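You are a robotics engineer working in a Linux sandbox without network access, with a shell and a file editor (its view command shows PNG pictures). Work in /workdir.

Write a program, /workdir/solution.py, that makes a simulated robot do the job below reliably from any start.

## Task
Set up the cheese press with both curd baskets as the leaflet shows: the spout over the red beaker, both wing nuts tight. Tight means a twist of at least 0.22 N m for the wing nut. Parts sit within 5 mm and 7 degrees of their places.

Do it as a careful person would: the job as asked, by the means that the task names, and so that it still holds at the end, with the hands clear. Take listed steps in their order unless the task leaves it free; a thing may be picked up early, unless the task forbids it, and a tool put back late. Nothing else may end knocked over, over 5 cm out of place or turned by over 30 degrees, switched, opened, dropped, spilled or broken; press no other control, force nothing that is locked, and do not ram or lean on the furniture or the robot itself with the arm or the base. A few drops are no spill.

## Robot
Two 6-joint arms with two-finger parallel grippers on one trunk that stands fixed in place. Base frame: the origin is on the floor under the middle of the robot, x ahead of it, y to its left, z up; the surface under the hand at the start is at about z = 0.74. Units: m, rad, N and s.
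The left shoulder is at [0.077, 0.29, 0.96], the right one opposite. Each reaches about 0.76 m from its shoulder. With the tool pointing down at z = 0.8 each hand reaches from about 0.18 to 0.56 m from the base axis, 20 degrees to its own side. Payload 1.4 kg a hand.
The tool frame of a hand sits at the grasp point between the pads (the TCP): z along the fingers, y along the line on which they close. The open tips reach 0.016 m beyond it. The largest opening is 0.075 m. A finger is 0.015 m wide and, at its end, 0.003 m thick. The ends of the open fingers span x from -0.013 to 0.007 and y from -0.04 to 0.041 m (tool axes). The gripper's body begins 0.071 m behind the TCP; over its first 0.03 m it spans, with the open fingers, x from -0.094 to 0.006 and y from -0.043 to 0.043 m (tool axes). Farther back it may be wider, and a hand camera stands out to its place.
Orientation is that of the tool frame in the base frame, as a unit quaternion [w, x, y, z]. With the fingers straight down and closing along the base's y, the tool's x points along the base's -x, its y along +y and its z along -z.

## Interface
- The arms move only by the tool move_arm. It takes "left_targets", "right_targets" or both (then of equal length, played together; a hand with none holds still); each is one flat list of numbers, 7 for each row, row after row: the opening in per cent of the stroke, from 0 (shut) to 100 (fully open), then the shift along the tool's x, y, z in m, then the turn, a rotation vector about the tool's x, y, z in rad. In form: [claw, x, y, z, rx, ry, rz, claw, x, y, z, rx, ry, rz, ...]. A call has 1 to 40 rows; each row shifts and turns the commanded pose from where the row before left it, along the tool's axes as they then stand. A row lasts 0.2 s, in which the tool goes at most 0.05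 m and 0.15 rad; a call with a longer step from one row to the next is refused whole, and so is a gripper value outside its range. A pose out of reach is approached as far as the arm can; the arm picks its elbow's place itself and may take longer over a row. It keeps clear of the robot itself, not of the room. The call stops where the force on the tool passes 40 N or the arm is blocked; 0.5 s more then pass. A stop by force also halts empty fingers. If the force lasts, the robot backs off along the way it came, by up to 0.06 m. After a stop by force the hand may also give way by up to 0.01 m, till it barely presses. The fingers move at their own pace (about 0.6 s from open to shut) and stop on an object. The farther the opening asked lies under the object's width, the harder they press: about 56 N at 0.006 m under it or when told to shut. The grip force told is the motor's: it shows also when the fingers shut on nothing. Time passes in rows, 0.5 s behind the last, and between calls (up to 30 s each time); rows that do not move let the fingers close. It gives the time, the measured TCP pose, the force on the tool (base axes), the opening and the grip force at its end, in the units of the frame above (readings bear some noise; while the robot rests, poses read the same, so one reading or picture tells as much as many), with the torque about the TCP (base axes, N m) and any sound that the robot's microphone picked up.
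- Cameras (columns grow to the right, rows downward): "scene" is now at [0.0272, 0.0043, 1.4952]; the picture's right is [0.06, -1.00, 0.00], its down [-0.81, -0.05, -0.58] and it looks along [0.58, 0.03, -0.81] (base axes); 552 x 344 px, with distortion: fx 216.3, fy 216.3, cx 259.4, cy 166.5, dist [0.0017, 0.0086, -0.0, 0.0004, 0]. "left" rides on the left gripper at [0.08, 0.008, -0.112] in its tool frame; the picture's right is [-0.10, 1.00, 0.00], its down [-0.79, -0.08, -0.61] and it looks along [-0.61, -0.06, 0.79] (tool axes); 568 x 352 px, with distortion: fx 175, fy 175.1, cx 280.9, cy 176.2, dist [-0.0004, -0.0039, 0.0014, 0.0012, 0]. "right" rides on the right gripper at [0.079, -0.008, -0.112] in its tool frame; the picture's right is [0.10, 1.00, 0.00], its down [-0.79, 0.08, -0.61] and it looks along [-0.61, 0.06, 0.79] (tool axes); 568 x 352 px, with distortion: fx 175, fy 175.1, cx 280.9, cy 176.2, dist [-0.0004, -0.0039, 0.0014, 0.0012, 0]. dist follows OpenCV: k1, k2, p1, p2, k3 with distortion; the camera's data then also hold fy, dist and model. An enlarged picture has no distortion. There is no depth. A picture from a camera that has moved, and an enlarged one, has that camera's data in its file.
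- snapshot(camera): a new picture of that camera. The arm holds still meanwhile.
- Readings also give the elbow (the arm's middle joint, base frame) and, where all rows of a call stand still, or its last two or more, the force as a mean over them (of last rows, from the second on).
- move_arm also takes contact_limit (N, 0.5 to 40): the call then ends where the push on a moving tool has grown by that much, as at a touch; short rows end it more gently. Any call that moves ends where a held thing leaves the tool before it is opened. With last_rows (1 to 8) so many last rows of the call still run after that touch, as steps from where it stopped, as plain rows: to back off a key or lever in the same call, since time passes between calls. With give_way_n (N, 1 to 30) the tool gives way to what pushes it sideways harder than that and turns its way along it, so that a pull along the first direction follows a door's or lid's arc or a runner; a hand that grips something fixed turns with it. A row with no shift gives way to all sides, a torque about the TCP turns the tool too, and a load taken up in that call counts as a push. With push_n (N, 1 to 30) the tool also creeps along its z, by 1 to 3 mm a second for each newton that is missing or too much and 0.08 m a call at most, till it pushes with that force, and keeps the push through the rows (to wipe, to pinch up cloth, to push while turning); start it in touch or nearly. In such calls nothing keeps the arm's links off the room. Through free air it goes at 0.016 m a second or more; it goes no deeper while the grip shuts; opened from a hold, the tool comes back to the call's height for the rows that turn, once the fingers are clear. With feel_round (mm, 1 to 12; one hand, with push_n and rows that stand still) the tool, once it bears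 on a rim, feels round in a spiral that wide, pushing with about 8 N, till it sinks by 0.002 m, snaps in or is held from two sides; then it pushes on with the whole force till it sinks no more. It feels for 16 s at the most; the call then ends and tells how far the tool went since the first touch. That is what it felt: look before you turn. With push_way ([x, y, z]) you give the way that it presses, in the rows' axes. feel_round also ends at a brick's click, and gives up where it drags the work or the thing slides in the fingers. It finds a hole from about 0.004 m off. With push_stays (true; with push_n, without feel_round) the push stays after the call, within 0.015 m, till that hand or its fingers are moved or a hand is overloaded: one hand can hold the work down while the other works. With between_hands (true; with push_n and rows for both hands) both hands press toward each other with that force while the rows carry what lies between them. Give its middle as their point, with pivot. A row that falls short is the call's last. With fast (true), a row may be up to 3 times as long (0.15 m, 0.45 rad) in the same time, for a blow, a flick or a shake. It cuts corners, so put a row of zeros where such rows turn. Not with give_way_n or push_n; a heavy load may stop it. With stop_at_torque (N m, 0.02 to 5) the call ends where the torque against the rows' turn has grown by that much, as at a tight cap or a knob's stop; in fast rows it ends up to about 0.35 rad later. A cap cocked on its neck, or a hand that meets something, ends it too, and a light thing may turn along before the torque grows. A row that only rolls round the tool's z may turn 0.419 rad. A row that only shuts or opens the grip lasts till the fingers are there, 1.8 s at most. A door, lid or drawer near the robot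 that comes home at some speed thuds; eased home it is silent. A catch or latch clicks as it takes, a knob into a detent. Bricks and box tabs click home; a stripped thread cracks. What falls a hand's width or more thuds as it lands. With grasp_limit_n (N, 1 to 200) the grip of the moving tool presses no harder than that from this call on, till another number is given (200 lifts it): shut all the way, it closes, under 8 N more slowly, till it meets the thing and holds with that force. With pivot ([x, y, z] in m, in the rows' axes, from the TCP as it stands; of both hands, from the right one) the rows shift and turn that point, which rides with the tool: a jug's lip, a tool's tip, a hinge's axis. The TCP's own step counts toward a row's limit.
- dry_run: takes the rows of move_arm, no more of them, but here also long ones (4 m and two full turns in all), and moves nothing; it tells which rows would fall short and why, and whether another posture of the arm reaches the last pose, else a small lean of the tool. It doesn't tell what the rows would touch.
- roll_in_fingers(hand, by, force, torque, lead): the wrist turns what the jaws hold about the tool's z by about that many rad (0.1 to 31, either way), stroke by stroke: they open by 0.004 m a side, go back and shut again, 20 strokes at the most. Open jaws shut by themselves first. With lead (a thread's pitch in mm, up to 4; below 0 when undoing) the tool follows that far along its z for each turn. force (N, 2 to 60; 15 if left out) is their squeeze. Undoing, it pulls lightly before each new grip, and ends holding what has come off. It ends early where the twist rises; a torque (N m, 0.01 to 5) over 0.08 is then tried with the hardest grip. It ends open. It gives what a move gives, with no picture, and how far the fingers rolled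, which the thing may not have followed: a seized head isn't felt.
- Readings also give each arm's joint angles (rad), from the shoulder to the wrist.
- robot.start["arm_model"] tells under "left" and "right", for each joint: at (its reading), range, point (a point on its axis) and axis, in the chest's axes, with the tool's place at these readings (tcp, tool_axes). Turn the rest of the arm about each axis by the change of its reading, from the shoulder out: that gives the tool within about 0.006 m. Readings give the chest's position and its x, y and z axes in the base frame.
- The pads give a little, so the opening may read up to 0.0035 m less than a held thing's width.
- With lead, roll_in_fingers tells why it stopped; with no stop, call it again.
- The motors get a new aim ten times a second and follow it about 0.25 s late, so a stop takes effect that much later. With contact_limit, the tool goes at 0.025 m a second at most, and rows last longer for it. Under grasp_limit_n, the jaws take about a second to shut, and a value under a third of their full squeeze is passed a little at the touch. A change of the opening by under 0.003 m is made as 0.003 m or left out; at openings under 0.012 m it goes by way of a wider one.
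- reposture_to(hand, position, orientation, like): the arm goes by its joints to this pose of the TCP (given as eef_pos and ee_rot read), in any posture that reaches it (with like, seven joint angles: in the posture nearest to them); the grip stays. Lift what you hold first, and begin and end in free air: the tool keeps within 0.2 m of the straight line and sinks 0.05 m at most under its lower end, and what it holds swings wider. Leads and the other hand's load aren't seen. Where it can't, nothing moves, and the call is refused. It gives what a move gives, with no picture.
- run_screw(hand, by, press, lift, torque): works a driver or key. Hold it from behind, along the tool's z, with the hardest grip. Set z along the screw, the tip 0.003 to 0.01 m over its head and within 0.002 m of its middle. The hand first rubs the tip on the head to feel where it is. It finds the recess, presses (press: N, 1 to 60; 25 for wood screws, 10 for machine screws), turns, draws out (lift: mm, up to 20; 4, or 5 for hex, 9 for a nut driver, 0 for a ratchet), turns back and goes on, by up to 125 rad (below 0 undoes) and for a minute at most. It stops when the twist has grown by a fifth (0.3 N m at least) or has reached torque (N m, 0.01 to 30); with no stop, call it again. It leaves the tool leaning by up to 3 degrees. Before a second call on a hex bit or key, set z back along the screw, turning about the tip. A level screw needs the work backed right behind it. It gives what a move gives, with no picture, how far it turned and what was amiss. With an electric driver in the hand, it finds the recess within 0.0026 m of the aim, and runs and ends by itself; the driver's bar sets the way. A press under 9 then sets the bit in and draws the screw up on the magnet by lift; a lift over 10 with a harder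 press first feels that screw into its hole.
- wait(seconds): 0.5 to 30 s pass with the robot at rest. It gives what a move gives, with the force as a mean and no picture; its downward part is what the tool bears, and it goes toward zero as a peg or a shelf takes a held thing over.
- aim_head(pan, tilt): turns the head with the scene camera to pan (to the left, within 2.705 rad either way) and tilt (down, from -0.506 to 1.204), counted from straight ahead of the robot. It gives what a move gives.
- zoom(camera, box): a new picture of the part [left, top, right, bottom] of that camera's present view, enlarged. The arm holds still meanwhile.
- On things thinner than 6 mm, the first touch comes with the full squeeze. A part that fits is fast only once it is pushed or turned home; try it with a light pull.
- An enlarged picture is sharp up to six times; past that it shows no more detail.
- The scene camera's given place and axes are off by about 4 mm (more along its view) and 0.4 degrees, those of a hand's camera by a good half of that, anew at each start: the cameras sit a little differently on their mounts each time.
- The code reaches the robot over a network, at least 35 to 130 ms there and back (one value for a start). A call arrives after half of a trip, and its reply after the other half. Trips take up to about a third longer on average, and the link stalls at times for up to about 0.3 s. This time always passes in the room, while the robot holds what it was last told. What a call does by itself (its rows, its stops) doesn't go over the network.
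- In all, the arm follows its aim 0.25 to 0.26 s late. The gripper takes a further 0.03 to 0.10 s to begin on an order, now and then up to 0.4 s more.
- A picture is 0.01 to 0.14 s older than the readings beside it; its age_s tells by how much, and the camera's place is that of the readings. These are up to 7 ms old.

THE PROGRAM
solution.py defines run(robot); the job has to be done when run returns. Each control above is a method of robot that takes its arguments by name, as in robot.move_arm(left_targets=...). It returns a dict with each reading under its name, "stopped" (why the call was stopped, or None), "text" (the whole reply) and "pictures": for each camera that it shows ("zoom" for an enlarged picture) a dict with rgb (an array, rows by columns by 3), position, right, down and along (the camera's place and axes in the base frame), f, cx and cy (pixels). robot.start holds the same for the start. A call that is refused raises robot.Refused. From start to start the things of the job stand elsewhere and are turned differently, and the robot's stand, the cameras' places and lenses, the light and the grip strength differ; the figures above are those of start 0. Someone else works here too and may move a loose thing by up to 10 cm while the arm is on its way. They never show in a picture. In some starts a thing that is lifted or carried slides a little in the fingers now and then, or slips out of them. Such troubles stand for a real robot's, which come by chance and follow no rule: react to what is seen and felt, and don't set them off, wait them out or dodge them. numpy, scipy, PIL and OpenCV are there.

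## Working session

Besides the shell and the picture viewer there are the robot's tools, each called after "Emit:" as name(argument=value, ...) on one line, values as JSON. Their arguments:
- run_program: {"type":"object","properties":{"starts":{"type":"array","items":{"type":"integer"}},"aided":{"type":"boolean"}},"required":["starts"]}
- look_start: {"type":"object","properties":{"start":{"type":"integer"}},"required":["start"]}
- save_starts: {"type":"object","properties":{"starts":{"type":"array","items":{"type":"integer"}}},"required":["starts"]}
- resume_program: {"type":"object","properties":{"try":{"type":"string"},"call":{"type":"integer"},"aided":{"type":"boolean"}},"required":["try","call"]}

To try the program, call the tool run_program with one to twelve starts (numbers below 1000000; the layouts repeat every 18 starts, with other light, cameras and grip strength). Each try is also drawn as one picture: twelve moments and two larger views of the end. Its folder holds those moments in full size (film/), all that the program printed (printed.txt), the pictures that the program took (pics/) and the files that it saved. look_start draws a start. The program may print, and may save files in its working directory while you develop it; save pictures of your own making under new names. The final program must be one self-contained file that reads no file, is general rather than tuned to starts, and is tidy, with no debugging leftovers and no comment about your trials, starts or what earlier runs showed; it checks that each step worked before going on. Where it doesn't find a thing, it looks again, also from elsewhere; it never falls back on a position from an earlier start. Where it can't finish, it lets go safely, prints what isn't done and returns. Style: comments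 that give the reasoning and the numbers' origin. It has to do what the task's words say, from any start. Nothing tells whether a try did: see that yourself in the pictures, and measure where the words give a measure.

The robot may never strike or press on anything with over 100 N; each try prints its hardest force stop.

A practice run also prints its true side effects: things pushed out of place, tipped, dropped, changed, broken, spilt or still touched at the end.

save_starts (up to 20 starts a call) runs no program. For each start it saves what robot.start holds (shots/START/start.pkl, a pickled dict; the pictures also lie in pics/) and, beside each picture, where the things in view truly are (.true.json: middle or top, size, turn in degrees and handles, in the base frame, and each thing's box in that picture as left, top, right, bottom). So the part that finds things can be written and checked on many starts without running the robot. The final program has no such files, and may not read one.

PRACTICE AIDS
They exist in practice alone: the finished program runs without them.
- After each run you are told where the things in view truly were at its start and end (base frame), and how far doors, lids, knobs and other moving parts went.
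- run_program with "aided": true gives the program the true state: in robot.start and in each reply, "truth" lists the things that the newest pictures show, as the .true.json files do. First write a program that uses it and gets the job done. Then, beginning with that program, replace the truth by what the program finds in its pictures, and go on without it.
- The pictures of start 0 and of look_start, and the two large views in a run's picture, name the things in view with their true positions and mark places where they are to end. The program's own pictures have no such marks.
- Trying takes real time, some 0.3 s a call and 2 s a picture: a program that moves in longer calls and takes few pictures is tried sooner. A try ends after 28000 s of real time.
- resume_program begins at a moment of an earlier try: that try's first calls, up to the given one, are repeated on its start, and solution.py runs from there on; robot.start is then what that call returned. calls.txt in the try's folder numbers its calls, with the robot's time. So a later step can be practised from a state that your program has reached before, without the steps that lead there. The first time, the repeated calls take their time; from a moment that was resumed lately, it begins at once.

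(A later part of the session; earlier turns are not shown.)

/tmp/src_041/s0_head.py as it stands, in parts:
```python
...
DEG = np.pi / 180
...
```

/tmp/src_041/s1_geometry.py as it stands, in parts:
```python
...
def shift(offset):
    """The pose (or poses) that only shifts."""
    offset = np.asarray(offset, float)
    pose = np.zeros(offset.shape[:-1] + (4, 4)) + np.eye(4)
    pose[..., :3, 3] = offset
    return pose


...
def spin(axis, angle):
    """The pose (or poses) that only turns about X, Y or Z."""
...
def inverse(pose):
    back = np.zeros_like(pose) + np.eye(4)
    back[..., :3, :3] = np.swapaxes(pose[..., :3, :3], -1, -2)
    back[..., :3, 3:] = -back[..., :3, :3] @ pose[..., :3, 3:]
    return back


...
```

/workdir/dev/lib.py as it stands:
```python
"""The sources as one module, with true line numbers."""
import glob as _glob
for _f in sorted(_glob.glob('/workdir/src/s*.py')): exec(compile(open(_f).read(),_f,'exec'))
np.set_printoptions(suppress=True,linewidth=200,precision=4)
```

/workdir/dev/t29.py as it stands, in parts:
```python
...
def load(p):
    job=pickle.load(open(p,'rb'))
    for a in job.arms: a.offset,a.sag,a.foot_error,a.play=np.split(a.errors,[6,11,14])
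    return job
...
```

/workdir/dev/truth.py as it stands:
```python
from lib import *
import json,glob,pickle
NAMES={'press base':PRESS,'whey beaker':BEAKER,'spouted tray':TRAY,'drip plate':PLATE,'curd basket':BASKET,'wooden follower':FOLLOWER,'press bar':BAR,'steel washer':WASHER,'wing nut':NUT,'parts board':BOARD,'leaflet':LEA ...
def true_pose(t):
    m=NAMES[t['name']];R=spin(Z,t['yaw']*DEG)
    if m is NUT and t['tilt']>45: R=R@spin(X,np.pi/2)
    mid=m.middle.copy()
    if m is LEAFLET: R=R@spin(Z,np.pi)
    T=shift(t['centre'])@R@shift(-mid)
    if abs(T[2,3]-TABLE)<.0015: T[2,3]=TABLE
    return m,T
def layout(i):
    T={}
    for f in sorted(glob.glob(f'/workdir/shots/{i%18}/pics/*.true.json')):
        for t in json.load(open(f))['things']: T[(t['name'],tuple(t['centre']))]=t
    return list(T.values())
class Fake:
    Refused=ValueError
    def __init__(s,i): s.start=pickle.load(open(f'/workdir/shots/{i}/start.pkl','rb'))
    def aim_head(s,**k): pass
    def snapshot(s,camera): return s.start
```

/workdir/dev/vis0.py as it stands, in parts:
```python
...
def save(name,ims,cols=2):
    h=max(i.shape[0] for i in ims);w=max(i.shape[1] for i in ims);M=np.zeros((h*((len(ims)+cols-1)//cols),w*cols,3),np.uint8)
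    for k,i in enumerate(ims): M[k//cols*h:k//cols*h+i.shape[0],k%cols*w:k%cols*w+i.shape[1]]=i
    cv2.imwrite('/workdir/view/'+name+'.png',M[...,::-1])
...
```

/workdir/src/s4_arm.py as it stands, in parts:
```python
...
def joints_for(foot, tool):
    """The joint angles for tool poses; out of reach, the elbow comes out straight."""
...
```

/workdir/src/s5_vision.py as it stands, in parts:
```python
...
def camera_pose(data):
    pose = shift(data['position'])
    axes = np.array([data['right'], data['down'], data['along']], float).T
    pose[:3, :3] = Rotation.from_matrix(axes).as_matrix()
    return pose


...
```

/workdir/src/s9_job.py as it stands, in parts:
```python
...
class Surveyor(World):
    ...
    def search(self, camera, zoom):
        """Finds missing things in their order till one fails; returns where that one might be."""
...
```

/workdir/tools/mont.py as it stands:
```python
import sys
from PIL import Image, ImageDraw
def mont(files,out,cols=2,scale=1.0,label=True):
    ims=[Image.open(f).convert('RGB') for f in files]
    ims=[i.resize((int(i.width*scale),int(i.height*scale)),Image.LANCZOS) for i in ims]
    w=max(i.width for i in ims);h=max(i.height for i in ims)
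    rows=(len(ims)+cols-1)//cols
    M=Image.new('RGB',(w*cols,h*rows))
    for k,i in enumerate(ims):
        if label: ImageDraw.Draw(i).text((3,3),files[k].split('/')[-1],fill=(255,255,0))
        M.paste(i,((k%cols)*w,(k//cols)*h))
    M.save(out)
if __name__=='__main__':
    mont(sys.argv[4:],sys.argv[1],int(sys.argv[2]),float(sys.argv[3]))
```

```bash
cd /workdir; cat src/s8_swing.py; head -3 runs/055_start142/calls.txt | cut -c1-200; grep -n -i "stop\|left the" runs/055_start142/calls.txt | head -5 | cut -c1-250; grep -n -i "stop" runs/055_start139/calls.txt | head | cut -c1-250; cat tools/pics.py
```

```text
# ---------------------------------------------------------------------------- wing nuts
# The hand straddles the nut with its closing line level, shuts, and swings clockwise about the rod.
# It holds the nut by the wings' tips, or by the hub with the wings between the fingers.  At any
# other angle the shutting fingers would wedge the nut round, and with a tight nut the whole press.

PITCH = 1.25 * MM   # of an M8 thread
STRADDLE = 58 * MM
NOTCH = 5 * DEG     # a swing is planned in such steps
# The twist (N m) beyond that of free running at which the nut is tight.  It is about twice what
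# the task asks, as the motors tell it only roughly; the press turns on the table at about 1.
TIGHT = 0.42


class Swing:
    """One hand's swing about a nut.

    Far from the shoulder the wrist's ranges allow it only if the lean changes on the way.
    """

    def __init__(self, world, arm, nut):
        self.arm, self.nut = arm, nut
        bearing = np.arctan2(*(nut.pose() - arm.foot)[1::-1, 3])
        headings, leans = bearing - np.arange(-30, 31) * NOTCH, np.arange(17) * NOTCH
        tools = self.poses(headings[:, None], leans)
        costs = hand_costs(world, arm, tools, STRADDLE, nut, 0)
        costs[arm.solve(tools)[..., 2] < -0.72] = np.inf    # a swing overshoots at the elbow
        changes = np.abs(np.subtract.outer(leans, leans)) / NOTCH
        tolls = np.where(changes < 2.5, 0.05 * changes ** 2, np.inf)
        best, paths = (0, []), [(0, [])] * len(leans)
        for row, gains in enumerate(1 - costs / 10):
            offers = np.array([worth for worth, _ in paths]) - tolls
            paths = [(offer.max() + gain, paths[offer.argmax()][1] + [(row, column)])
                     if gain > -np.inf else (0, [])
                     for column, (offer, gain) in enumerate(zip(offers, gains))]
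            best = max(best, *paths)
        rows, columns = np.array(best[1] or [(0, 0)]).T
        # From 100 degrees on, two strokes make half a turn, so only the best 110 are used.
        count = min(len(rows), 23)
        window = np.convolve(costs[rows, columns], np.ones(count), 'valid')
        kept = slice(window.argmin(), window.argmin() + count)
        self.start, self.leans = headings[rows[kept][0]], leans[columns[kept]]
        self.span, self.cost = (count - 1) * NOTCH, window.min() / count
        self.swung = self.span / 2

    def poses(self, headings, leans):
        """Tool poses with the fingers' lowest corner 3 mm over the washer, centred on the hub."""
        beyond = np.interp(leans, np.array([0, 30, 45, 65, 90]) * DEG, [-7.5, -3, 1, 8, 12])
        above = np.interp(leans, np.array([60, 90]) * DEG, [3, 7])
        return (shift(self.nut.pose()[:3, 3]) @ spin(Z, headings)
                @ shift(np.stack([beyond, 0 * beyond, above], -1) * MM)
                @ spin(Y, -leans) @ DOWN @ shift(-TIP_CORNERS[0]))

    def tool(self, swung):
        """The tool's pose (or poses) after it has swung so far."""
        return self.poses(self.start - swung,
                          np.interp(swung, np.arange(len(self.leans)) * NOTCH, self.leans))

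    def move(self, end, sink=0):
        swung = np.linspace(self.swung, end, int(abs(end - self.swung) / NOTCH) + 2)[1:]
        self.swung = end
        self.arm.sweep(rise(-sink) @ self.tool(swung), 12 * MM)

    def enter(self):
        """Centres the open fingers round the nut; they clear its wings by 7 mm."""
        self.arm.settle(self.tool(self.swung), within=1 * MM)
        if length(self.arm.miss(self.tool(self.swung), PAD)) > 7 * MM:
            raise Trouble('a finger is caught on the wing nut')

    def clear(self):
        """The tool's pose when it is drawn back from the nut."""
        return self.tool(self.swung) @ rise(-0.03)

    def bite(self):
        """Swings back as far as a hold can be had, and shuts.  Returns the wings' play there.

        The tips hold with the wings -6 to 5 degrees ahead of the closing line.  The hub holds
        from 75 to 102 degrees; under load the wings then fall back to 66, against the fingers.
        """
        ahead = (self.start + np.pi / 2 - heading(self.nut.pose()) + 6 * DEG) % np.pi - 6 * DEG
        by_tips = ahead < 75 * DEG
        self.move(max(0, ahead - (5 if by_tips else 102) * DEG))
        self.enter()
        self.arm.grip(0, grasp_limit_n=200)
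        if self.arm.width < 1.5 * MM:
            raise Trouble('the fingers missed the wing nut on its rod')
        return 0 if by_tips else ahead - self.swung - 66 * DEG

    def stroke(self, step, sink, twists):
        """Turns the nut on, feeling after each step.  Returns how far, and whether it is tight.

        The hand aims lower by sink, to keep a nut down till its thread has taken.
        twists gathers the readings, most of which are those of free running.  At its stop the
        nut and the wrist together yield a degree for 0.08 N m.
        """
        arm, play = self.arm, self.bite()
        first, width, twist, strained = self.swung, arm.width, 0, 0
        with suppress(Slip):
            if sink:
                self.move(first, sink)
            # The limit on strained steps is for a press that turns before the twist is reached.
            while self.swung < self.span and twist < TIGHT and strained < play + 16 * DEG:
                size = step if twist < TIGHT / 3 else 2 * DEG
                self.move(min(self.span, self.swung + size), sink)
                twist = arm.wrench[5] - np.median(twists)
                twists.append(arm.wrench[5])
                strained = strained + size if twist > TIGHT / 2 else 0
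        tight = abs(arm.width - width) < 3 * MM and (
            twist > TIGHT or twist > 0.7 * TIGHT and strained > play + 16 * DEG)
        turned = self.swung - first
        arm.grip(STRADDLE)
        self.nut.local = self.nut.local @ rise(-PITCH * turned / (2 * np.pi))
        self.move(self.span / 2)
        return turned, tight


1 1.2 s aim_head
2 1.3 s snapshot
3 2.9 s move_arm
"""pics.py RUN first last -> picture files of those calls (by order of zoom/snapshot calls)"""
import sys,glob
d='/workdir/runs/'+sys.argv[1]
calls=[int(l.split()[0]) for l in open(d+'/calls.txt') if l.split()[-1] in('zoom','snapshot')]
fs=[f for f in sorted(glob.glob(d+'/pics/*.png'),key=lambda f:int(f.split('/')[-1].split('_')[0])) if not f.split('/')[-1].startswith('000')]
m=dict(zip(calls,fs));print(len(calls),len(fs),file=sys.stderr)
print(*[m[int(a)] for a in sys.argv[2:]])
```

View /workdir/runs/055_start142/film.png

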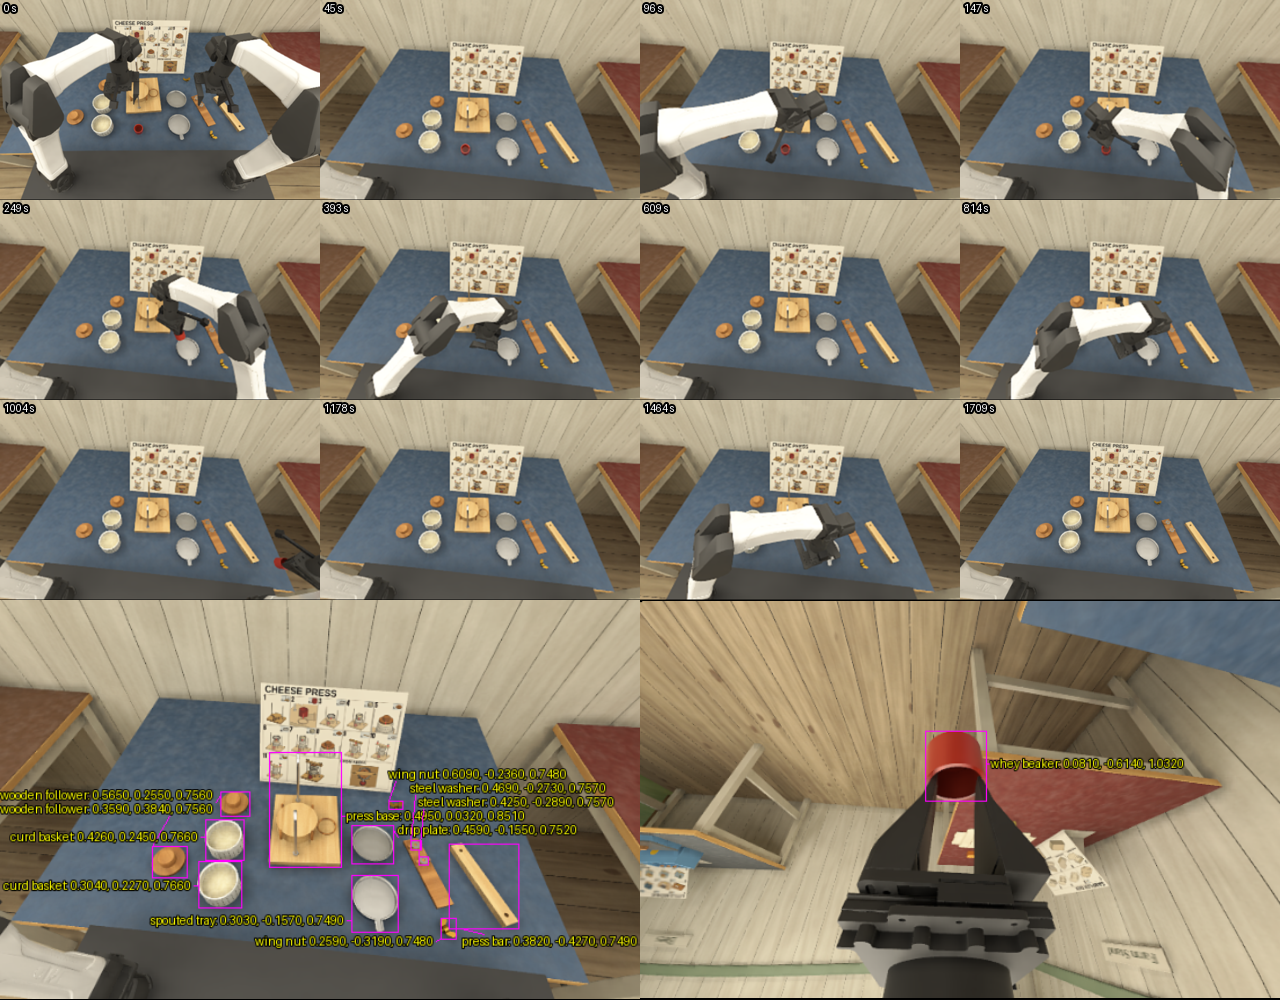

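```bash
cd /workdir; rm -f view/*; ls runs/055_start142/film | tr '\n' ' '; ls runs/055_start142/pics | sed -n 60,100p | tr '\n' ' '; awk '{print $1,$2,$4}' runs/055_start142/calls.txt | sed -n 120,175p | tr '\n' ';'; python - <<'E'
from PIL import Image
im=Image.open('/workdir/runs/055_start142/film.png').crop((870,710,1040,880)).resize((680,680),Image.LANCZOS);im.save('/workdir/view/a.png')
E
```

```text
00_0s.png 01_45s.png 02_96s.png 03_147s.png 04_249s.png 05_393s.png 06_609s.png 07_814s.png 08_1004s.png 09_1178s.png 10_1464s.png 11_1709s.png 039_zoom.png 040_zoom.json 040_zoom.png 042_zoom.json 042_zoom.png 043_zoom.json 043_zoom.png 044_zoom.json 044_zoom.png 045_zoom.json 045_zoom.png 046_zoom.json 046_zoom.png 047_zoom.json 047_zoom.png 049_zoom.json 049_zoom.png 050_zoom.json 050_zoom.png 051_zoom.json 051_zoom.png 052_zoom.json 052_zoom.png 053_zoom.json 053_zoom.png 054_zoom.json 054_zoom.png 055_zoom.json 055_zoom.png 056_zoom.json 056_zoom.png 057_zoom.json 057_zoom.png 058_zoom.json 058_zoom.png 060_zoom.json 060_zoom.png 061_zoom.json 061_zoom.png 062_zoom.json 062_zoom.png 120 157.0 move_arm;121 157.8 move_arm;122 158.6 move_arm;123 159.5 move_arm;124 160.3 move_arm;125 166.1 move_arm;126 167.8 move_arm;127 167.9 zoom;128 169.0 wait;129 169.1 zoom;130 169.4 zoom;131 176.1 move_arm;132 176.2 zoom;133 176.6 zoom;134 176.8 zoom;135 177.0 zoom;136 177.8 zoom;137 178.0 zoom;138 178.3 zoom;139 178.5 zoom;140 178.7 zoom;141 179.0 zoom;142 179.2 zoom;143 179.5 zoom;144 179.8 zoom;145 180.1 zoom;146 180.2 zoom;147 180.3 zoom;148 180.5 zoom;149 180.6 zoom;150 180.7 zoom;151 180.9 zoom;152 181.0 zoom;153 181.1 zoom;154 183.2 zoom;155 183.4 zoom;156 183.6 zoom;157 183.8 zoom;158 189.5 zoom;159 189.9 zoom;160 190.3 zoom;161 190.7 zoom;162 191.1 zoom;163 191.5 zoom;164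 191.9 zoom;165 192.3 zoom;166 193.5 zoom;167 195.5 zoom;168 197.3 zoom;169 198.9 zoom;170 208.4 move_arm;171 208.6 zoom;172 209.7 wait;173 209.8 zoom;174 213.8 move_arm;175 214.0 zoom;
```

View /workdir/view/a.png

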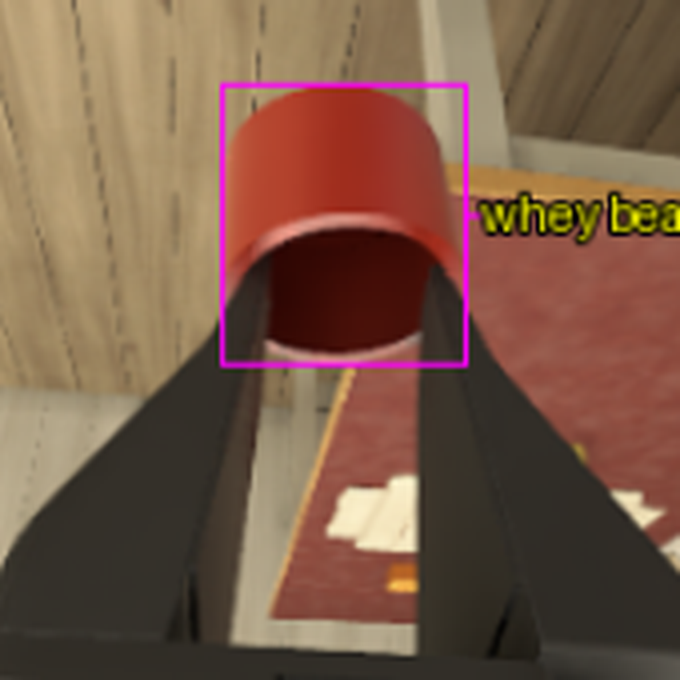

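View /workdir/runs/055_start140/film.png

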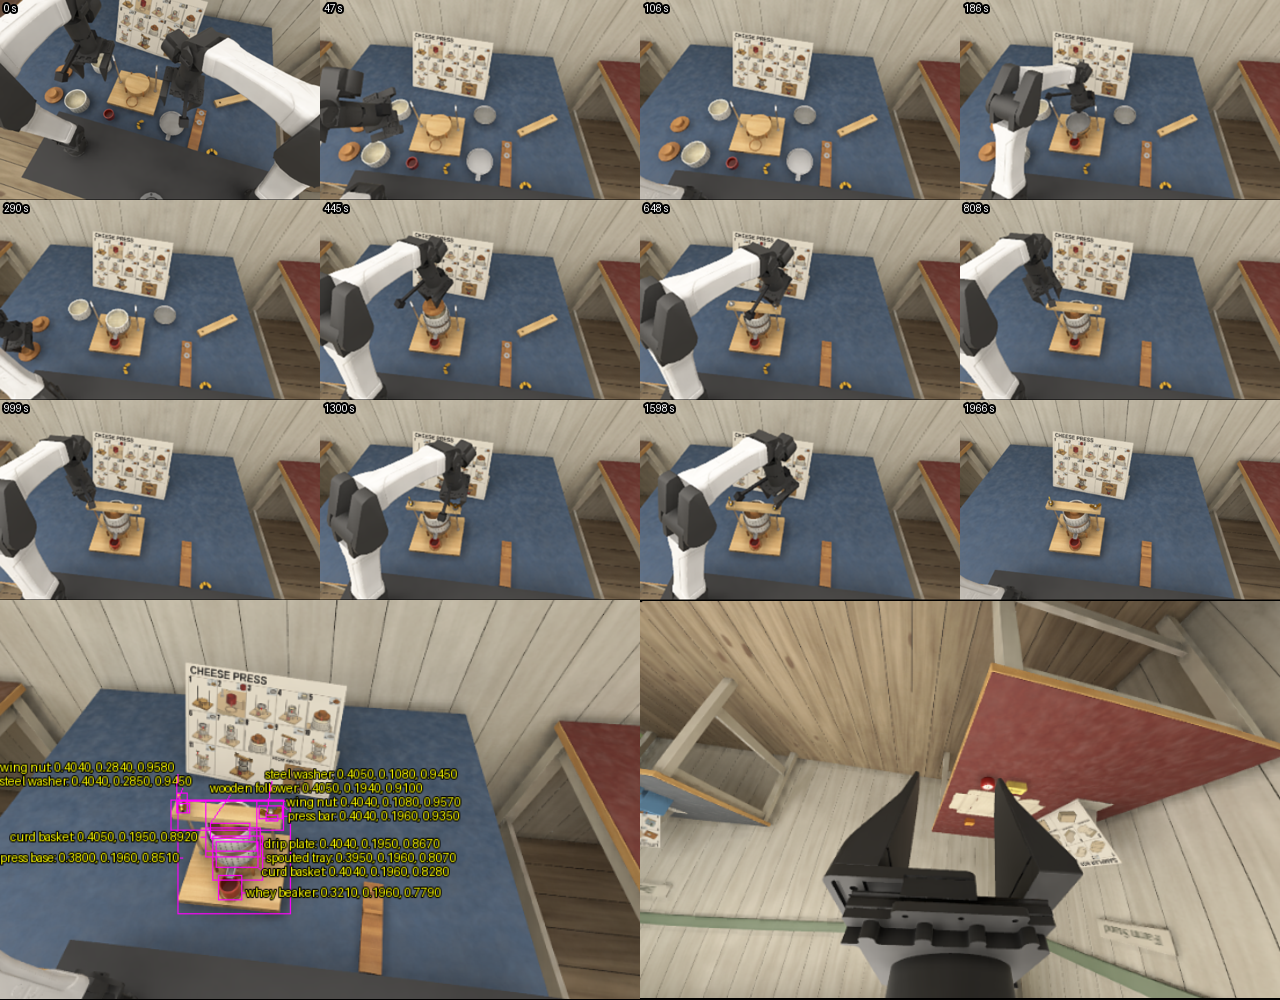

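```bash
cd /workdir; awk '{printf "%s%s ", ($4=="move_arm"?"m":($4=="zoom"?"Z":$4)), (NR%20==0? "["$1"@"int($2)"]":"")}' runs/055_start140/calls.txt | tail -c 2600; ls runs/055_start140 | head; cat runs/055_start140/printed.txt | head -3
```

```text
9] m m m m m m m m m m m m m m Z wait Z wait Z wait[700@731] m m m m Z m Z m m m m m m m Z m m Z Z Z[720@767] m m m Z Z Z m m m m m m m m m m m m m m[740@783] m Z m m m Z Z m Z m m m Z m m m m m m m[760@805] Z m m m m m m m m Z m m m m m m m m Z m[780@834] m m m m m m Z m m m m m m m Z m m m m m[800@864] m m m Z m m m m m m m Z m m m m m m m m[820@896] m Z m m m m m m m Z m m m m m m m Z m m[840@927] m m m m m m Z m m m m m m Z m m m m m m[860@956] m m m m Z wait Z wait Z m m m m m m m m Z m m[880@984] m m m m m Z m m m m m m m m m Z wait Z m m[900@1012] m m m m m m m m Z m m m m m m m m m Z m[920@1040] m m m m m m m m m Z m m m m m m m m m m[940@1064] m m m m m Z m m m m m m m m m m m m m m[960@1086] m m m m m m m m m Z m m m m m Z m Z m m[980@1117] m m m m m m m m m Z m m m m m m m m m m[1000@1139] m m m Z Z Z Z Z Z Z Z Z Z m m m Z m Z wait[1020@1170] Z m m m m m m m m m m m Z m m m m m m m[1040@1192] m m m m m m Z Z m m m m m m Z m m Z m m[1060@1222] m m m m m m Z m m m m m Z Z Z m m m m m[1080@1243] m m Z Z Z m m m m m m m m m m m m m m m[1100@1258] m m m Z m m m Z wait Z Z m Z m m m m m Z wait[1120@1278] Z m m m m m m m m Z m m m m m m m m m Z[1140@1306] m m m m m m m m m m m m m Z m m m m m m[1160@1334] m m Z m m m m m m m Z m m m m m m m m Z[1180@1363] m m m m m m m m m m m m m Z wait Z m m m m[1200@1388] m m m m Z m m m m m m m m m m m m Z m m[1220@1417] m m m m m m m m m m Z m m m m m m m m m[1240@1441] m m m Z m m m m m m m m m m m m Z wait Z m[1260@1468] m m m m m m m m m m m Z m m m m m m m m[1280@1491] m m m m Z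 m m m m m m m m m m m m Z m m[1300@1520] m m m m m m m m m m m m m Z m m m m m m[1320@1543] m m m m m m m m m Z wait Z m m m m m m m m[1340@1565] m m m m m m m Z m m m m m m m m m m m Z[1360@1591] Z Z m Z m m m m m m m m m m m m m m Z m[1380@1613] m m m m m m m m m m Z Z Z m Z m m m m m[1400@1637] m m m m m m m m m Z m m m m m m m m m m[1420@1657] m m m m m m Z m m m m m m m m m m m m m[1440@1679] m m m m m m m m m m m m m Z m m m m m m[1460@1699] m m m m m Z Z Z m Z m m m m m m m m m m[1480@1724] m m m m Z m m m m m m m m m m m m m m m[1500@1742] m m m m m m m m m m m m m m Z wait Z wait Z wait[1520@1760] m m m m m m m m m m m Z Z Z m Z m m m m[1540@1786] m m m m m m m m m m m m m Z Z Z m Z m m[1560@1812] m m m m m m m m m m m m Z m m m m m m m[1580@1829] m m m m Z Z Z m Z m m m m m m m m m m m[1600@1856] m m m Z m m m m m m m m m m m Z Z Z m Z[1620@1881] m m m m m m m m m m m m m m m m m Z Z Z[1640@1902] m Z wait Z m m m m m m m m m m m m m m Z m[1660@1924] m m m m m m m m m m Z Z Z m Z m m m m m[1680@1949] m m m m m m m m m m m m calls.txt
film
film.png
pics
printed.txt
solution.py
Trouble: a finger is caught on the wing nut.
Trouble: a finger is caught on the wing nut.
Trouble: a finger is caught on the wing nut.
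```

```bash
cd /workdir; rm -f view/*; python tools/mont.py view/a.png 3 0.75 $(python tools/pics.py 055_start140 1332 1348 1364 1379 1396 1410 1536 1558 1573 1589 1604 1620); for n in 1332 1348 1364 1379 1396 1410 1536 1558 1573 1589 1604 1620; do f=$(python tools/pics.py 055_start140 $n 2>/dev/null); python -c "
import json,sys;j=json.load(open('${f%.png}.json'));print($n,j['position'],[round(x,2) for x in j['along']],[round(x,2) for x in j['right']])"; done
```

```text
1332 [0.3227, 0.1705, 1.0513] [0.63, -0.48, -0.61] [0.65, 0.76, 0.08]
1348 [0.3226, 0.1686, 1.0513] [0.63, -0.47, -0.62] [0.65, 0.75, 0.08]
1364 [0.3479, 0.1907, 1.0878] [0.45, -0.58, -0.68] [0.82, 0.56, 0.07]
1379 [0.3482, 0.1822, 1.0631] [0.45, -0.57, -0.68] [0.82, 0.57, 0.07]
1410 [0.3486, 0.1819, 1.0602] [0.45, -0.58, -0.68] [0.82, 0.56, 0.07]
1536 [0.3583, 0.1944, 1.0859] [0.39, -0.62, -0.68] [0.87, 0.49, 0.06]
1558 [0.3565, 0.1925, 1.0852] [0.4, -0.61, -0.68] [0.86, 0.5, 0.06]
1573 [0.3555, 0.1869, 1.0596] [0.4, -0.61, -0.69] [0.87, 0.49, 0.07]
1589 [0.3586, 0.1947, 1.0842] [0.39, -0.61, -0.69] [0.87, 0.49, 0.06]
1604 [0.3555, 0.1866, 1.0606] [0.4, -0.61, -0.68] [0.87, 0.49, 0.07]
1620 [0.3572, 0.1958, 1.0835] [0.4, -0.61, -0.69] [0.87, 0.49, 0.06]355 355
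Traceback (most recent call last):
  File "/workdir/tools/pics.py", line 7, in <module>
    print(*[m[int(a)] for a in sys.argv[2:]])
            ~^^^^^^^^
KeyError: 1396
Traceback (most recent call last):
  File "/workdir/tools/mont.py", line 14, in <module>
    mont(sys.argv[4:],sys.argv[1],int(sys.argv[2]),float(sys.argv[3]))
    ~~~~^^^^^^^^^^^^^^^^^^^^^^^^^^^^^^^^^^^^^^^^^^^^^^^^^^^^^^^^^^^^^^
  File "/workdir/tools/mont.py", line 6, in mont
    w=max(i.width for i in ims);h=max(i.height for i in ims)
ValueError: max() iterable argument is empty
Traceback (most recent call last):
  File "<string>", line 2, in <module>
    import json,sys;j=json.load(open('.json'));print(1396,j['position'],[round(x,2) for x in j['along']],[round(x,2) for x in j['right']])
                                ~~~~^^^^^^^^^
FileNotFoundError: [Errno 2] No such file or directory: '.json'
```

View /workdir/view/a.png

```text
The path /workdir/view/a.png does not exist. Please provide a valid path.
```

```bash
cd /workdir; rm -f view/*; python tools/mont.py view/b.png 3 0.75 $(python tools/pics.py 055_start140 1332 1348 1364 1379 1410 1536 1558 1573 1589) && ls view; awk '$1>=1348 && $1<=1400 {printf "%s:%s%s ", $1,$2,substr($4,1,1)}' runs/055_start140/calls.txt; echo; awk '$1>=1532 && $1<=1590 {printf "%s:%s%s ", $1,$2,substr($4,1,1)}' runs/055_start140/calls.txt
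```

```text
b.png
1348:1575.5z 1349:1578.1m 1350:1578.9m 1351:1579.7m 1352:1580.5m 1353:1581.3m 1354:1582.2m 1355:1583.0m 1356:1583.8m 1357:1584.8m 1358:1586.3m 1359:1591.0m 1360:1591.1z 1361:1591.5z 1362:1591.8z 1363:1598.1m 1364:1598.2z 1365:1599.6m 1366:1600.4m 1367:1601.2m 1368:1602.0m 1369:1602.9m 1370:1603.7m 1371:1604.5m 1372:1605.9m 1373:1606.8m 1374:1607.6m 1375:1608.4m 1376:1609.2m 1377:1610.0m 1378:1610.8m 1379:1611.0z 1380:1613.8m 1381:1614.6m 1382:1615.4m 1383:1616.2m 1384:1617.1m 1385:1617.9m 1386:1618.8m 1387:1619.6m 1388:1620.6m 1389:1622.1m 1390:1626.6m 1391:1626.7z 1392:1627.1z 1393:1627.3z 1394:1632.8m 1395:1633.0z 1396:1634.3m 1397:1635.2m 1398:1636.0m 1399:1636.8m 1400:1637.6m 
1532:1776.5z 1533:1776.9z 1534:1777.1z 1535:1783.0m 1536:1783.1z 1537:1784.5m 1538:1785.3m 1539:1786.1m 1540:1786.9m 1541:1787.8m 1542:1788.6m 1543:1789.4m 1544:1790.8m 1545:1791.7m 1546:1792.5m 1547:1793.3m 1548:1794.2m 1549:1795.1m 1550:1795.9m 1551:1796.9m 1552:1798.3m 1553:1804.0m 1554:1804.1z 1555:1804.4z 1556:1804.7z 1557:1810.4m 1558:1810.5z 1559:1811.8m 1560:1812.7m 1561:1813.5m 1562:1814.3m 1563:1815.1m 1564:1816.0m 1565:1816.8m 1566:1818.2m 1567:1819.0m 1568:1819.8m 1569:1820.7m 1570:1821.6m 1571:1822.4m 1572:1823.2m 1573:1823.3z 1574:1824.9m 1575:1825.7m 1576:1826.5m 1577:1827.3m 1578:1828.2m 1579:1829.0m 1580:1829.8m 1581:1830.7m 1582:1831.7m 1583:1833.2m 1584:1839.5m 1585:1839.7z 1586:1840.0z 1587:1840.2z 1588:1846.5m 1589:1846.7z 1590:1848.0m 355 355
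```

View /workdir/view/b.png

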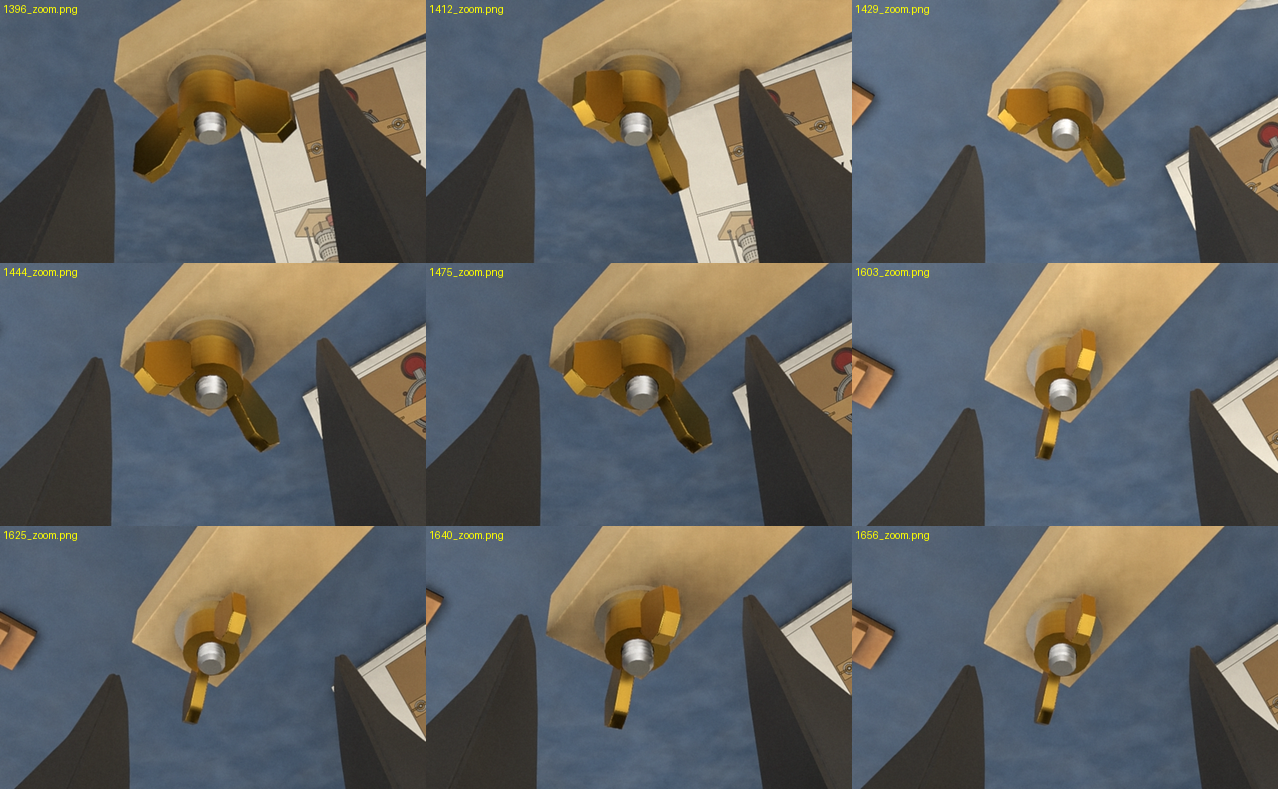

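```bash
cd /workdir; cat > dev/t67.py <<'E'
import sys;sys.path.insert(0,'/workdir/dev')
from lib import *
import json,glob
run=sys.argv[1];sign=1 if sys.argv[2]=='left' else -1;a,b=int(sys.argv[3]),int(sys.argv[4])
d='/workdir/runs/'+run
calls=[int(l.split()[0]) for l in open(d+'/calls.txt') if l.split()[-1] in('zoom','snapshot')]
fs=[f for f in sorted(glob.glob(d+'/pics/*.png'),key=lambda f:int(f.split('/')[-1].split('_')[0])) if not f.split('/')[-1].startswith('000')]
mount=shift([0.0795,0.00777*sign,-0.112])@spin(Z,(90+5.58*sign)*DEG)@spin(X,-37.73*DEG)
for n,f in zip(calls,fs):
    if a<=n<=b:
        j=json.load(open(f[:-3]+'json'))
        if j['position'][2]>1.4: continue
        T=camera_pose(j)@inverse(mount);q=joints_for(shift([.06,.3*sign,.96]),T)
        print(n,(T[:3,3]*1e3).round(1),'q',q.round(2),'lean %.0f'%np.degrees(np.arccos(-T[2,2])))
E
python dev/t67.py 055_start140 left 1100 1700; python - <<'E'
import pickle
s=pickle.load(open('/workdir/shots/14/start.pkl','rb'))
for j in s['arm_model']['left']['joints'] if 'joints' in s['arm_model']['left'] else [s['arm_model']['left']]: print(str(j)[:700])
E
```

```text
1104 [400.6 107.5 971.3] q [-0.38  0.38 -0.16 -0.25 -0.05  1.85] lean 3
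1108 [ 400.7  107.5 1009.9] q [-0.38  0.39 -0.33 -0.09 -0.05  1.85] lean 3
1110 [ 400.5  107.1 1009.9] q [-0.39  0.39 -0.33 -0.09 -0.05  1.85] lean 3
1113 [393.9 114.2 996.8] q [-0.53  0.35 -0.23 -0.39  0.04 -0.08] lean 16
1119 [406.9 107.2 973.2] q [-0.54  0.41 -0.22 -0.45  0.05 -0.09] lean 15
1121 [406.9 107.2 973.2] q [-0.54  0.41 -0.22 -0.45  0.05 -0.09] lean 15
1130 [407.5 108.9 969.9] q [-0.53  0.41 -0.21 -0.46  0.04 -0.1 ] lean 15
1140 [406.4 107.5 970.3] q [-0.53  0.4  -0.21 -0.46  0.04 -0.09] lean 15
1154 [406.5 107.9 970.2] q [-0.53  0.4  -0.21 -0.46  0.04 -0.09] lean 15
1163 [406.6 106.8 969.8] q [-0.54  0.41 -0.21 -0.46  0.05 -0.09] lean 15
1171 [407.8 107.5 968.3] q [-0.53  0.41 -0.21 -0.46  0.05 -0.09] lean 15
1180 [406.5 107.4 967.6] q [-0.53  0.41 -0.2  -0.47  0.04 -0.09] lean 15
1194 [407.  108.6 967.1] q [-0.53  0.4  -0.19 -0.48  0.03 -0.09] lean 15
1196 [407.  108.6 967.1] q [-0.53  0.4  -0.19 -0.48  0.03 -0.09] lean 15
1205 [407.1 107.3 967.1] q [-0.53  0.41 -0.2  -0.47  0.04 -0.09] lean 15
1218 [405.6 106.7 967. ] q [-0.53  0.4  -0.19 -0.47  0.03 -0.1 ] lean 15
1231 [408.4 107.  967. ] q [-0.53  0.41 -0.2  -0.47  0.05 -0.09] lean 15
1244 [406.8 107.2 965.4] q [-0.53  0.41 -0.19 -0.48  0.03 -0.09] lean 15
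1257 [406.3 107.5 965.4] q [-0.53  0.41 -0.19 -0.48  0.04 -0.09] lean 15
1259 [406.2 107.3 965.1] q [-0.53  0.41 -0.19 -0.48  0.04 -0.09] lean 15
1272 [406.5 107.7 964.9] q [-0.53  0.4  -0.18 -0.49  0.03 -0.09] lean 15
1285 [405.7 107.6 964.7] q [-0.54  0.4  -0.18 -0.48  0.05 -0.09] lean 15
1298 [407.4 109.1 963.8] q [-0.53  0.41 -0.19 -0.48  0.04 -0.1 ] lean 15
1314 [407.1 107.1 963.4] q [-0.53  0.41 -0.19 -0.48  0.04 -0.1 ] lean 15
1330 [407.4 107.1 963.1] q [-0.53  0.41 -0.18 -0.49  0.03 -0.09] lean 15
1332 [407.5 107.4 963.2] q [-0.53  0.41 -0.18 -0.49  0.03 -0.09] lean 15
1348 [406.8 106.  962.3] q [-0.54  0.42 -0.19 -0.48  0.04 -0.09] lean 15
1364 [408.  114.3 990.4] q [-0.53  0.49 -0.41 -0.25 -0.01 -0.36] lean 10
1379 [408.1 106.4 965.1] q [-0.54  0.5  -0.33 -0.34 -0.01 -0.33] lean 10
1395 [410.  113.8 990.7] q [-0.53  0.5  -0.43 -0.25  0.   -0.34] lean 10
1410 [409.  106.  962.6] q [-0.54  0.5  -0.31 -0.36 -0.   -0.34] lean 10
1427 [407.3 107.3 962.1] q [-0.54  0.5  -0.31 -0.35 -0.01 -0.34] lean 10
1454 [410.  106.8 963.5] q [-0.54  0.5  -0.32 -0.35 -0.   -0.35] lean 10
1470 [410.5 113.1 987. ] q [-0.53  0.51 -0.43 -0.24 -0.02 -0.43] lean 9
1485 [408.8 106.1 963.6] q [-0.55  0.5  -0.32 -0.35 -0.02 -0.42] lean 10
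1515 [408.1 106.6 961. ] q [-0.54  0.5  -0.31 -0.35 -0.03 -0.43] lean 10
1517 [408.2 106.6 960.9] q [-0.54  0.5  -0.31 -0.35 -0.03 -0.43] lean 10
1519 [408.2 106.6 961. ] q [-0.54  0.5  -0.31 -0.35 -0.03 -0.43] lean 10
1536 [411.  112.8 988.5] q [-0.53  0.5  -0.42 -0.25 -0.03 -0.44] lean 10
1558 [410.5 111.4 988.1] q [-0.53  0.5  -0.42 -0.25 -0.03 -0.42] lean 10
1573 [408.3 106.1 961.5] q [-0.55  0.5  -0.31 -0.36 -0.02 -0.42] lean 10
1589 [410.8 113.6 986.1] q [-0.52  0.51 -0.42 -0.25 -0.03 -0.44] lean 10
1604 [408.9 105.9 962.9] q [-0.55  0.5  -0.31 -0.36 -0.02 -0.42] lean 10
1620 [410.  115.3 985.2] q [-0.52  0.5  -0.41 -0.25 -0.03 -0.44] lean 9
1642 [411.8 112.7 986.8] q [-0.52  0.51 -0.43 -0.25 -0.03 -0.44] lean 10
1644 [411.7 112.6 986.8] q [-0.52  0.51 -0.43 -0.25 -0.03 -0.44] lean 10
1659 [407.9 105.9 961.8] q [-0.55  0.5  -0.32 -0.35 -0.02 -0.42] lean 9
1675 [409.9 110.6 985.8] q [-0.53  0.51 -0.42 -0.25 -0.03 -0.43] lean 10
{'at': [-0.04485, 0.05341, 0.0, 1.80572, 1.28753, 1.55945, -0.05271], 'range': [[-2.58309, 3.01942], [-1.53589, 2.05949], [0.0, 0.0], [0.03491, 3.05433], [-1.53589, 1.53589], [0.03491, 3.10669], [-2.05949, 2.05949]], 'point': [[0.06, 0.3, -0.0409], [0.08, 0.3009, 0.0], [0.08, 0.3009, 0.0], [0.094, 0.3015, 0.2636], [0.3457, 0.3128, 0.2515], [0.3848, 0.3146, 0.1773], [0.3452, 0.3124, 0.1422]], 'axis': [[0.0, 0.0, -1.0], [-0.0449, 0.999, 0.0], [0.0, 0.0, 0.0], [-0.0449, 0.999, 0.0], [-0.0449, 0.999, 0.0], [0.999, 0.0449, -0.005], [0.0045, 0.0115, 0.9999]], 'slides': [False, False, False, False, False, False, False], 'tcp': [0.3006, 0.3112, 0.0114], 'tool_axes': [[-1.0, 0.0078, 0.0044], [0.0077,
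```

```bash
cd /workdir; cat > /tmp/pk.py <<'E'
import re,glob,numpy as np
for f in sorted(glob.glob('/workdir/runs/05[34]_start*/log.txt')+glob.glob('/workdir/runs/049_start*/log.txt')):
    rows={'left':[],'right':[]};cal=0
    for l in open(f):
        if 'calibrate right' in l and 'dq' in l: cal=1
        m=re.search(r'travel (\w+) to \[(.*?)\] q \[(.*?)\]',l)
        if m and cal:
            q=np.array(m[3].split(),float)
            if abs(abs(q[0])-1.5)<.08 and abs(q[1])<.08 and abs(q[2]+.1)<.08 and abs(q[3]+.3)<.08: rows[m[1]].append([int(l[1:5]),*np.array(m[2].split(),float),*(q-[np.sign(q[0])*1.5,0,-.1,-.3,0,0])])
    out=f.split('/')[3]
    for s in rows:
        r=np.array(rows[s])
        if len(r)>1:
            d=(r[:,1:4]-r[0,1:4])*1e3;k=np.linalg.norm(d,axis=1).argmax();out+=f' | {s} n={len(r)} max@{r[k,0]:.0f} {d[k].round()} dq{abs(r[:,4:]).max():.2f}'
    print(out)
E
python /tmp/pk.py; grep -n "def send" -B2 -A16 dev/hooks.py | cut -c1-220; grep -n "settle" dev/hooks.py | cut -c1-250
```

```text
049_start108 | left n=6 max@919 [ -1. -11.  -2.] dq0.03 | right n=7 max@668 [ 2.  2. -5.] dq0.02
049_start109 | left n=8 max@1571 [4. 8. 6.] dq0.07 | right n=5 max@1015 [6. 2. 1.] dq0.02
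049_start110 | left n=9 max@1662 [5. 4. 4.] dq0.04 | right n=6 max@714 [ 2. -6.  3.] dq0.02
049_start111 | left n=6 max@1747 [3. 7. 7.] dq0.07 | right n=6 max@447 [7. 3. 2.] dq0.02
049_start112 | left n=3 max@1576 [-2.  7. -2.] dq0.03 | right n=3 max@1007 [ 3. -2. -4.] dq0.02
049_start113 | left n=5 max@283 [6. 1. 0.] dq0.03 | right n=10 max@1642 [ 2. -6. -7.] dq0.03
049_start114 | left n=4 max@1537 [4. 1. 4.] dq0.03 | right n=6 max@1568 [-3.  3. -7.] dq0.03
049_start115 | left n=4 max@1290 [-3. -1. -7.] dq0.04 | right n=8 max@2099 [-1. -9. -2.] dq0.02
049_start116 | left n=2 max@1542 [ 4. -1.  1.] dq0.02 | right n=3 max@461 [ 0. -3.  2.] dq0.01
049_start117 | left n=6 max@1109 [6. 5. 5.] dq0.06 | right n=7 max@422 [-2. -2.  4.] dq0.02
049_start118 | left n=5 max@1696 [ -1. -12.   4.] dq0.04 | right n=6 max@1667 [  8. -14.  -1.] dq0.06
049_start119 | left n=3 max@1500 [ 1. -3.  1.] dq0.01 | right n=2 max@636 [ 8.  0. -3.] dq0.02
053_start115 | left n=6 max@1678 [1. 2. 5.] dq0.02 | right n=13 max@1463 [ 7.  0. -4.] dq0.02
053_start118 | left n=10 max@1403 [-2. -3. -6.] dq0.03 | right n=5 max@1087 [-2. -1. -1.] dq0.01
053_start120 | left n=6 max@1850 [ 3.  9. -6.] dq0.04 | right n=6 max@755 [ 4. -3.  0.] dq0.02
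053_start121 | left n=6 max@1298 [ 5. -6. -1.] dq0.02 | right n=8 max@326 [-1. -3.  2.] dq0.02
053_start123 | left n=9 max@1563 [ 2. 11.  6.] dq0.07 | right n=6 max@299 [-3. -7.  1.] dq0.02
053_start124 | left n=4 max@986 [ 4. -1. -5.] dq0.04 | right n=6 max@719 [ 0.  7. -2.] dq0.03
053_start126 | left n=9 max@498 [-8. -6.  4.] dq0.04 | right n=13 max@1524 [ 2. -5. -4.] dq0.04
053_start128 | left n=9 max@1077 [ 7.  2. -5.] dq0.03 | right n=8 max@468 [ 1. -2.  5.] dq0.03
053_start129 | left n=7 max@1043 [-3.  7.  4.] dq0.04 | right n=5 max@722 [-2. -4. -2.] dq0.01
053_start131 | left n=7 max@1966 [-6. -6.  2.] dq0.02 | right n=12 max@1338 [-7.  2. -3.] dq0.02
054_start100 | left n=9 max@880 [-1. -9. -2.] dq0.02 | right n=6 max@1656 [ 2. -9. -2.] dq0.05
054_start108 | left n=6 max@1557 [ 9. -3.  0.] dq0.03 | right n=7 max@767 [ 5.  2. -4.] dq0.01
054_start110 | left n=8 max@691 [-1. -6.  1.] dq0.02 | right n=11 max@1126 [ 7. -1. -2.] dq0.01
054_start118 | left n=19 max@565 [-1.  3.  3.] dq0.02 | right n=20 max@1199 [ 8. -7.  4.] dq0.03
054_start124 | left n=5 max@962 [3. 1. 1.] dq0.03 | right n=5 max@1116 [ 0.  3. -3.] dq0.02
054_start126 | left n=11 max@1152 [-2. -7.  0.] dq0.02 | right n=11 max@271 [-2. -3. -4.] dq0.01
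054_start128 | left n=7 max@1600 [3. 0. 3.] dq0.02 | right n=6 max@229 [-4.  0.  3.] dq0.02
054_start129 | left n=5 max@1622 [9. 7. 6.] dq0.05 | right n=5 max@726 [ 4. -3.  1.] dq0.01
054_start72 | left n=5 max@1936 [ 7.  4. -4.] dq0.02 | right n=7 max@113 [ 1. -5.  0.] dq0.02
054_start82 | left n=6 max@780 [ 5. -3. -4.] dq0.03 | right n=7 max@1566 [ 8. -7.  0.] dq0.04
054_start90 | left n=8 max@1107 [-8. -8. -2.] dq0.03 | right n=10 max@713 [ 0. -9. -2.] dq0.03
054_start92 | left n=11 max@1664 [ 5. -2.  5.] dq0.02 | right n=12 max@280 [ 3.  7. -2.] dq0.02
176-Porter.recover=recover
177-_send=Arm.send
178:def send(s,*a,**k):
179-    if G.get('robot') and time.time()-G['t0']>G.get('minutes',130)*60: raise Enough('out of real time')
180-    return _send(s,*a,**k)
181-Arm.send=send
182-def fast():
183-    """Only two strokes a nut."""
184-    G['minutes']=55;_stroke=Swing.stroke
185-    def stroke(s,*a):
186-        r=_stroke(s,*a);s.count=getattr(s,'count',0)+1
187-        if s.count==2: raise StopIteration
188-        return r
189-    Swing.stroke=stroke;_screw=Job.screw
190-    def screw(s,seat,tight):
191-        if getattr(seat,'done',0): return 0
192-        try: _screw(s,seat,tight)
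193-        except StopIteration: seat.done=1
194-        return 0
67:wrap(Arm,'settle',lambda s,r,tool,point=PAD,**k:f'{s.side} miss {mm(s.miss(tool,point))} {np.degrees(length(gap(s.pose(),tool)[3:])):.2f}')
```

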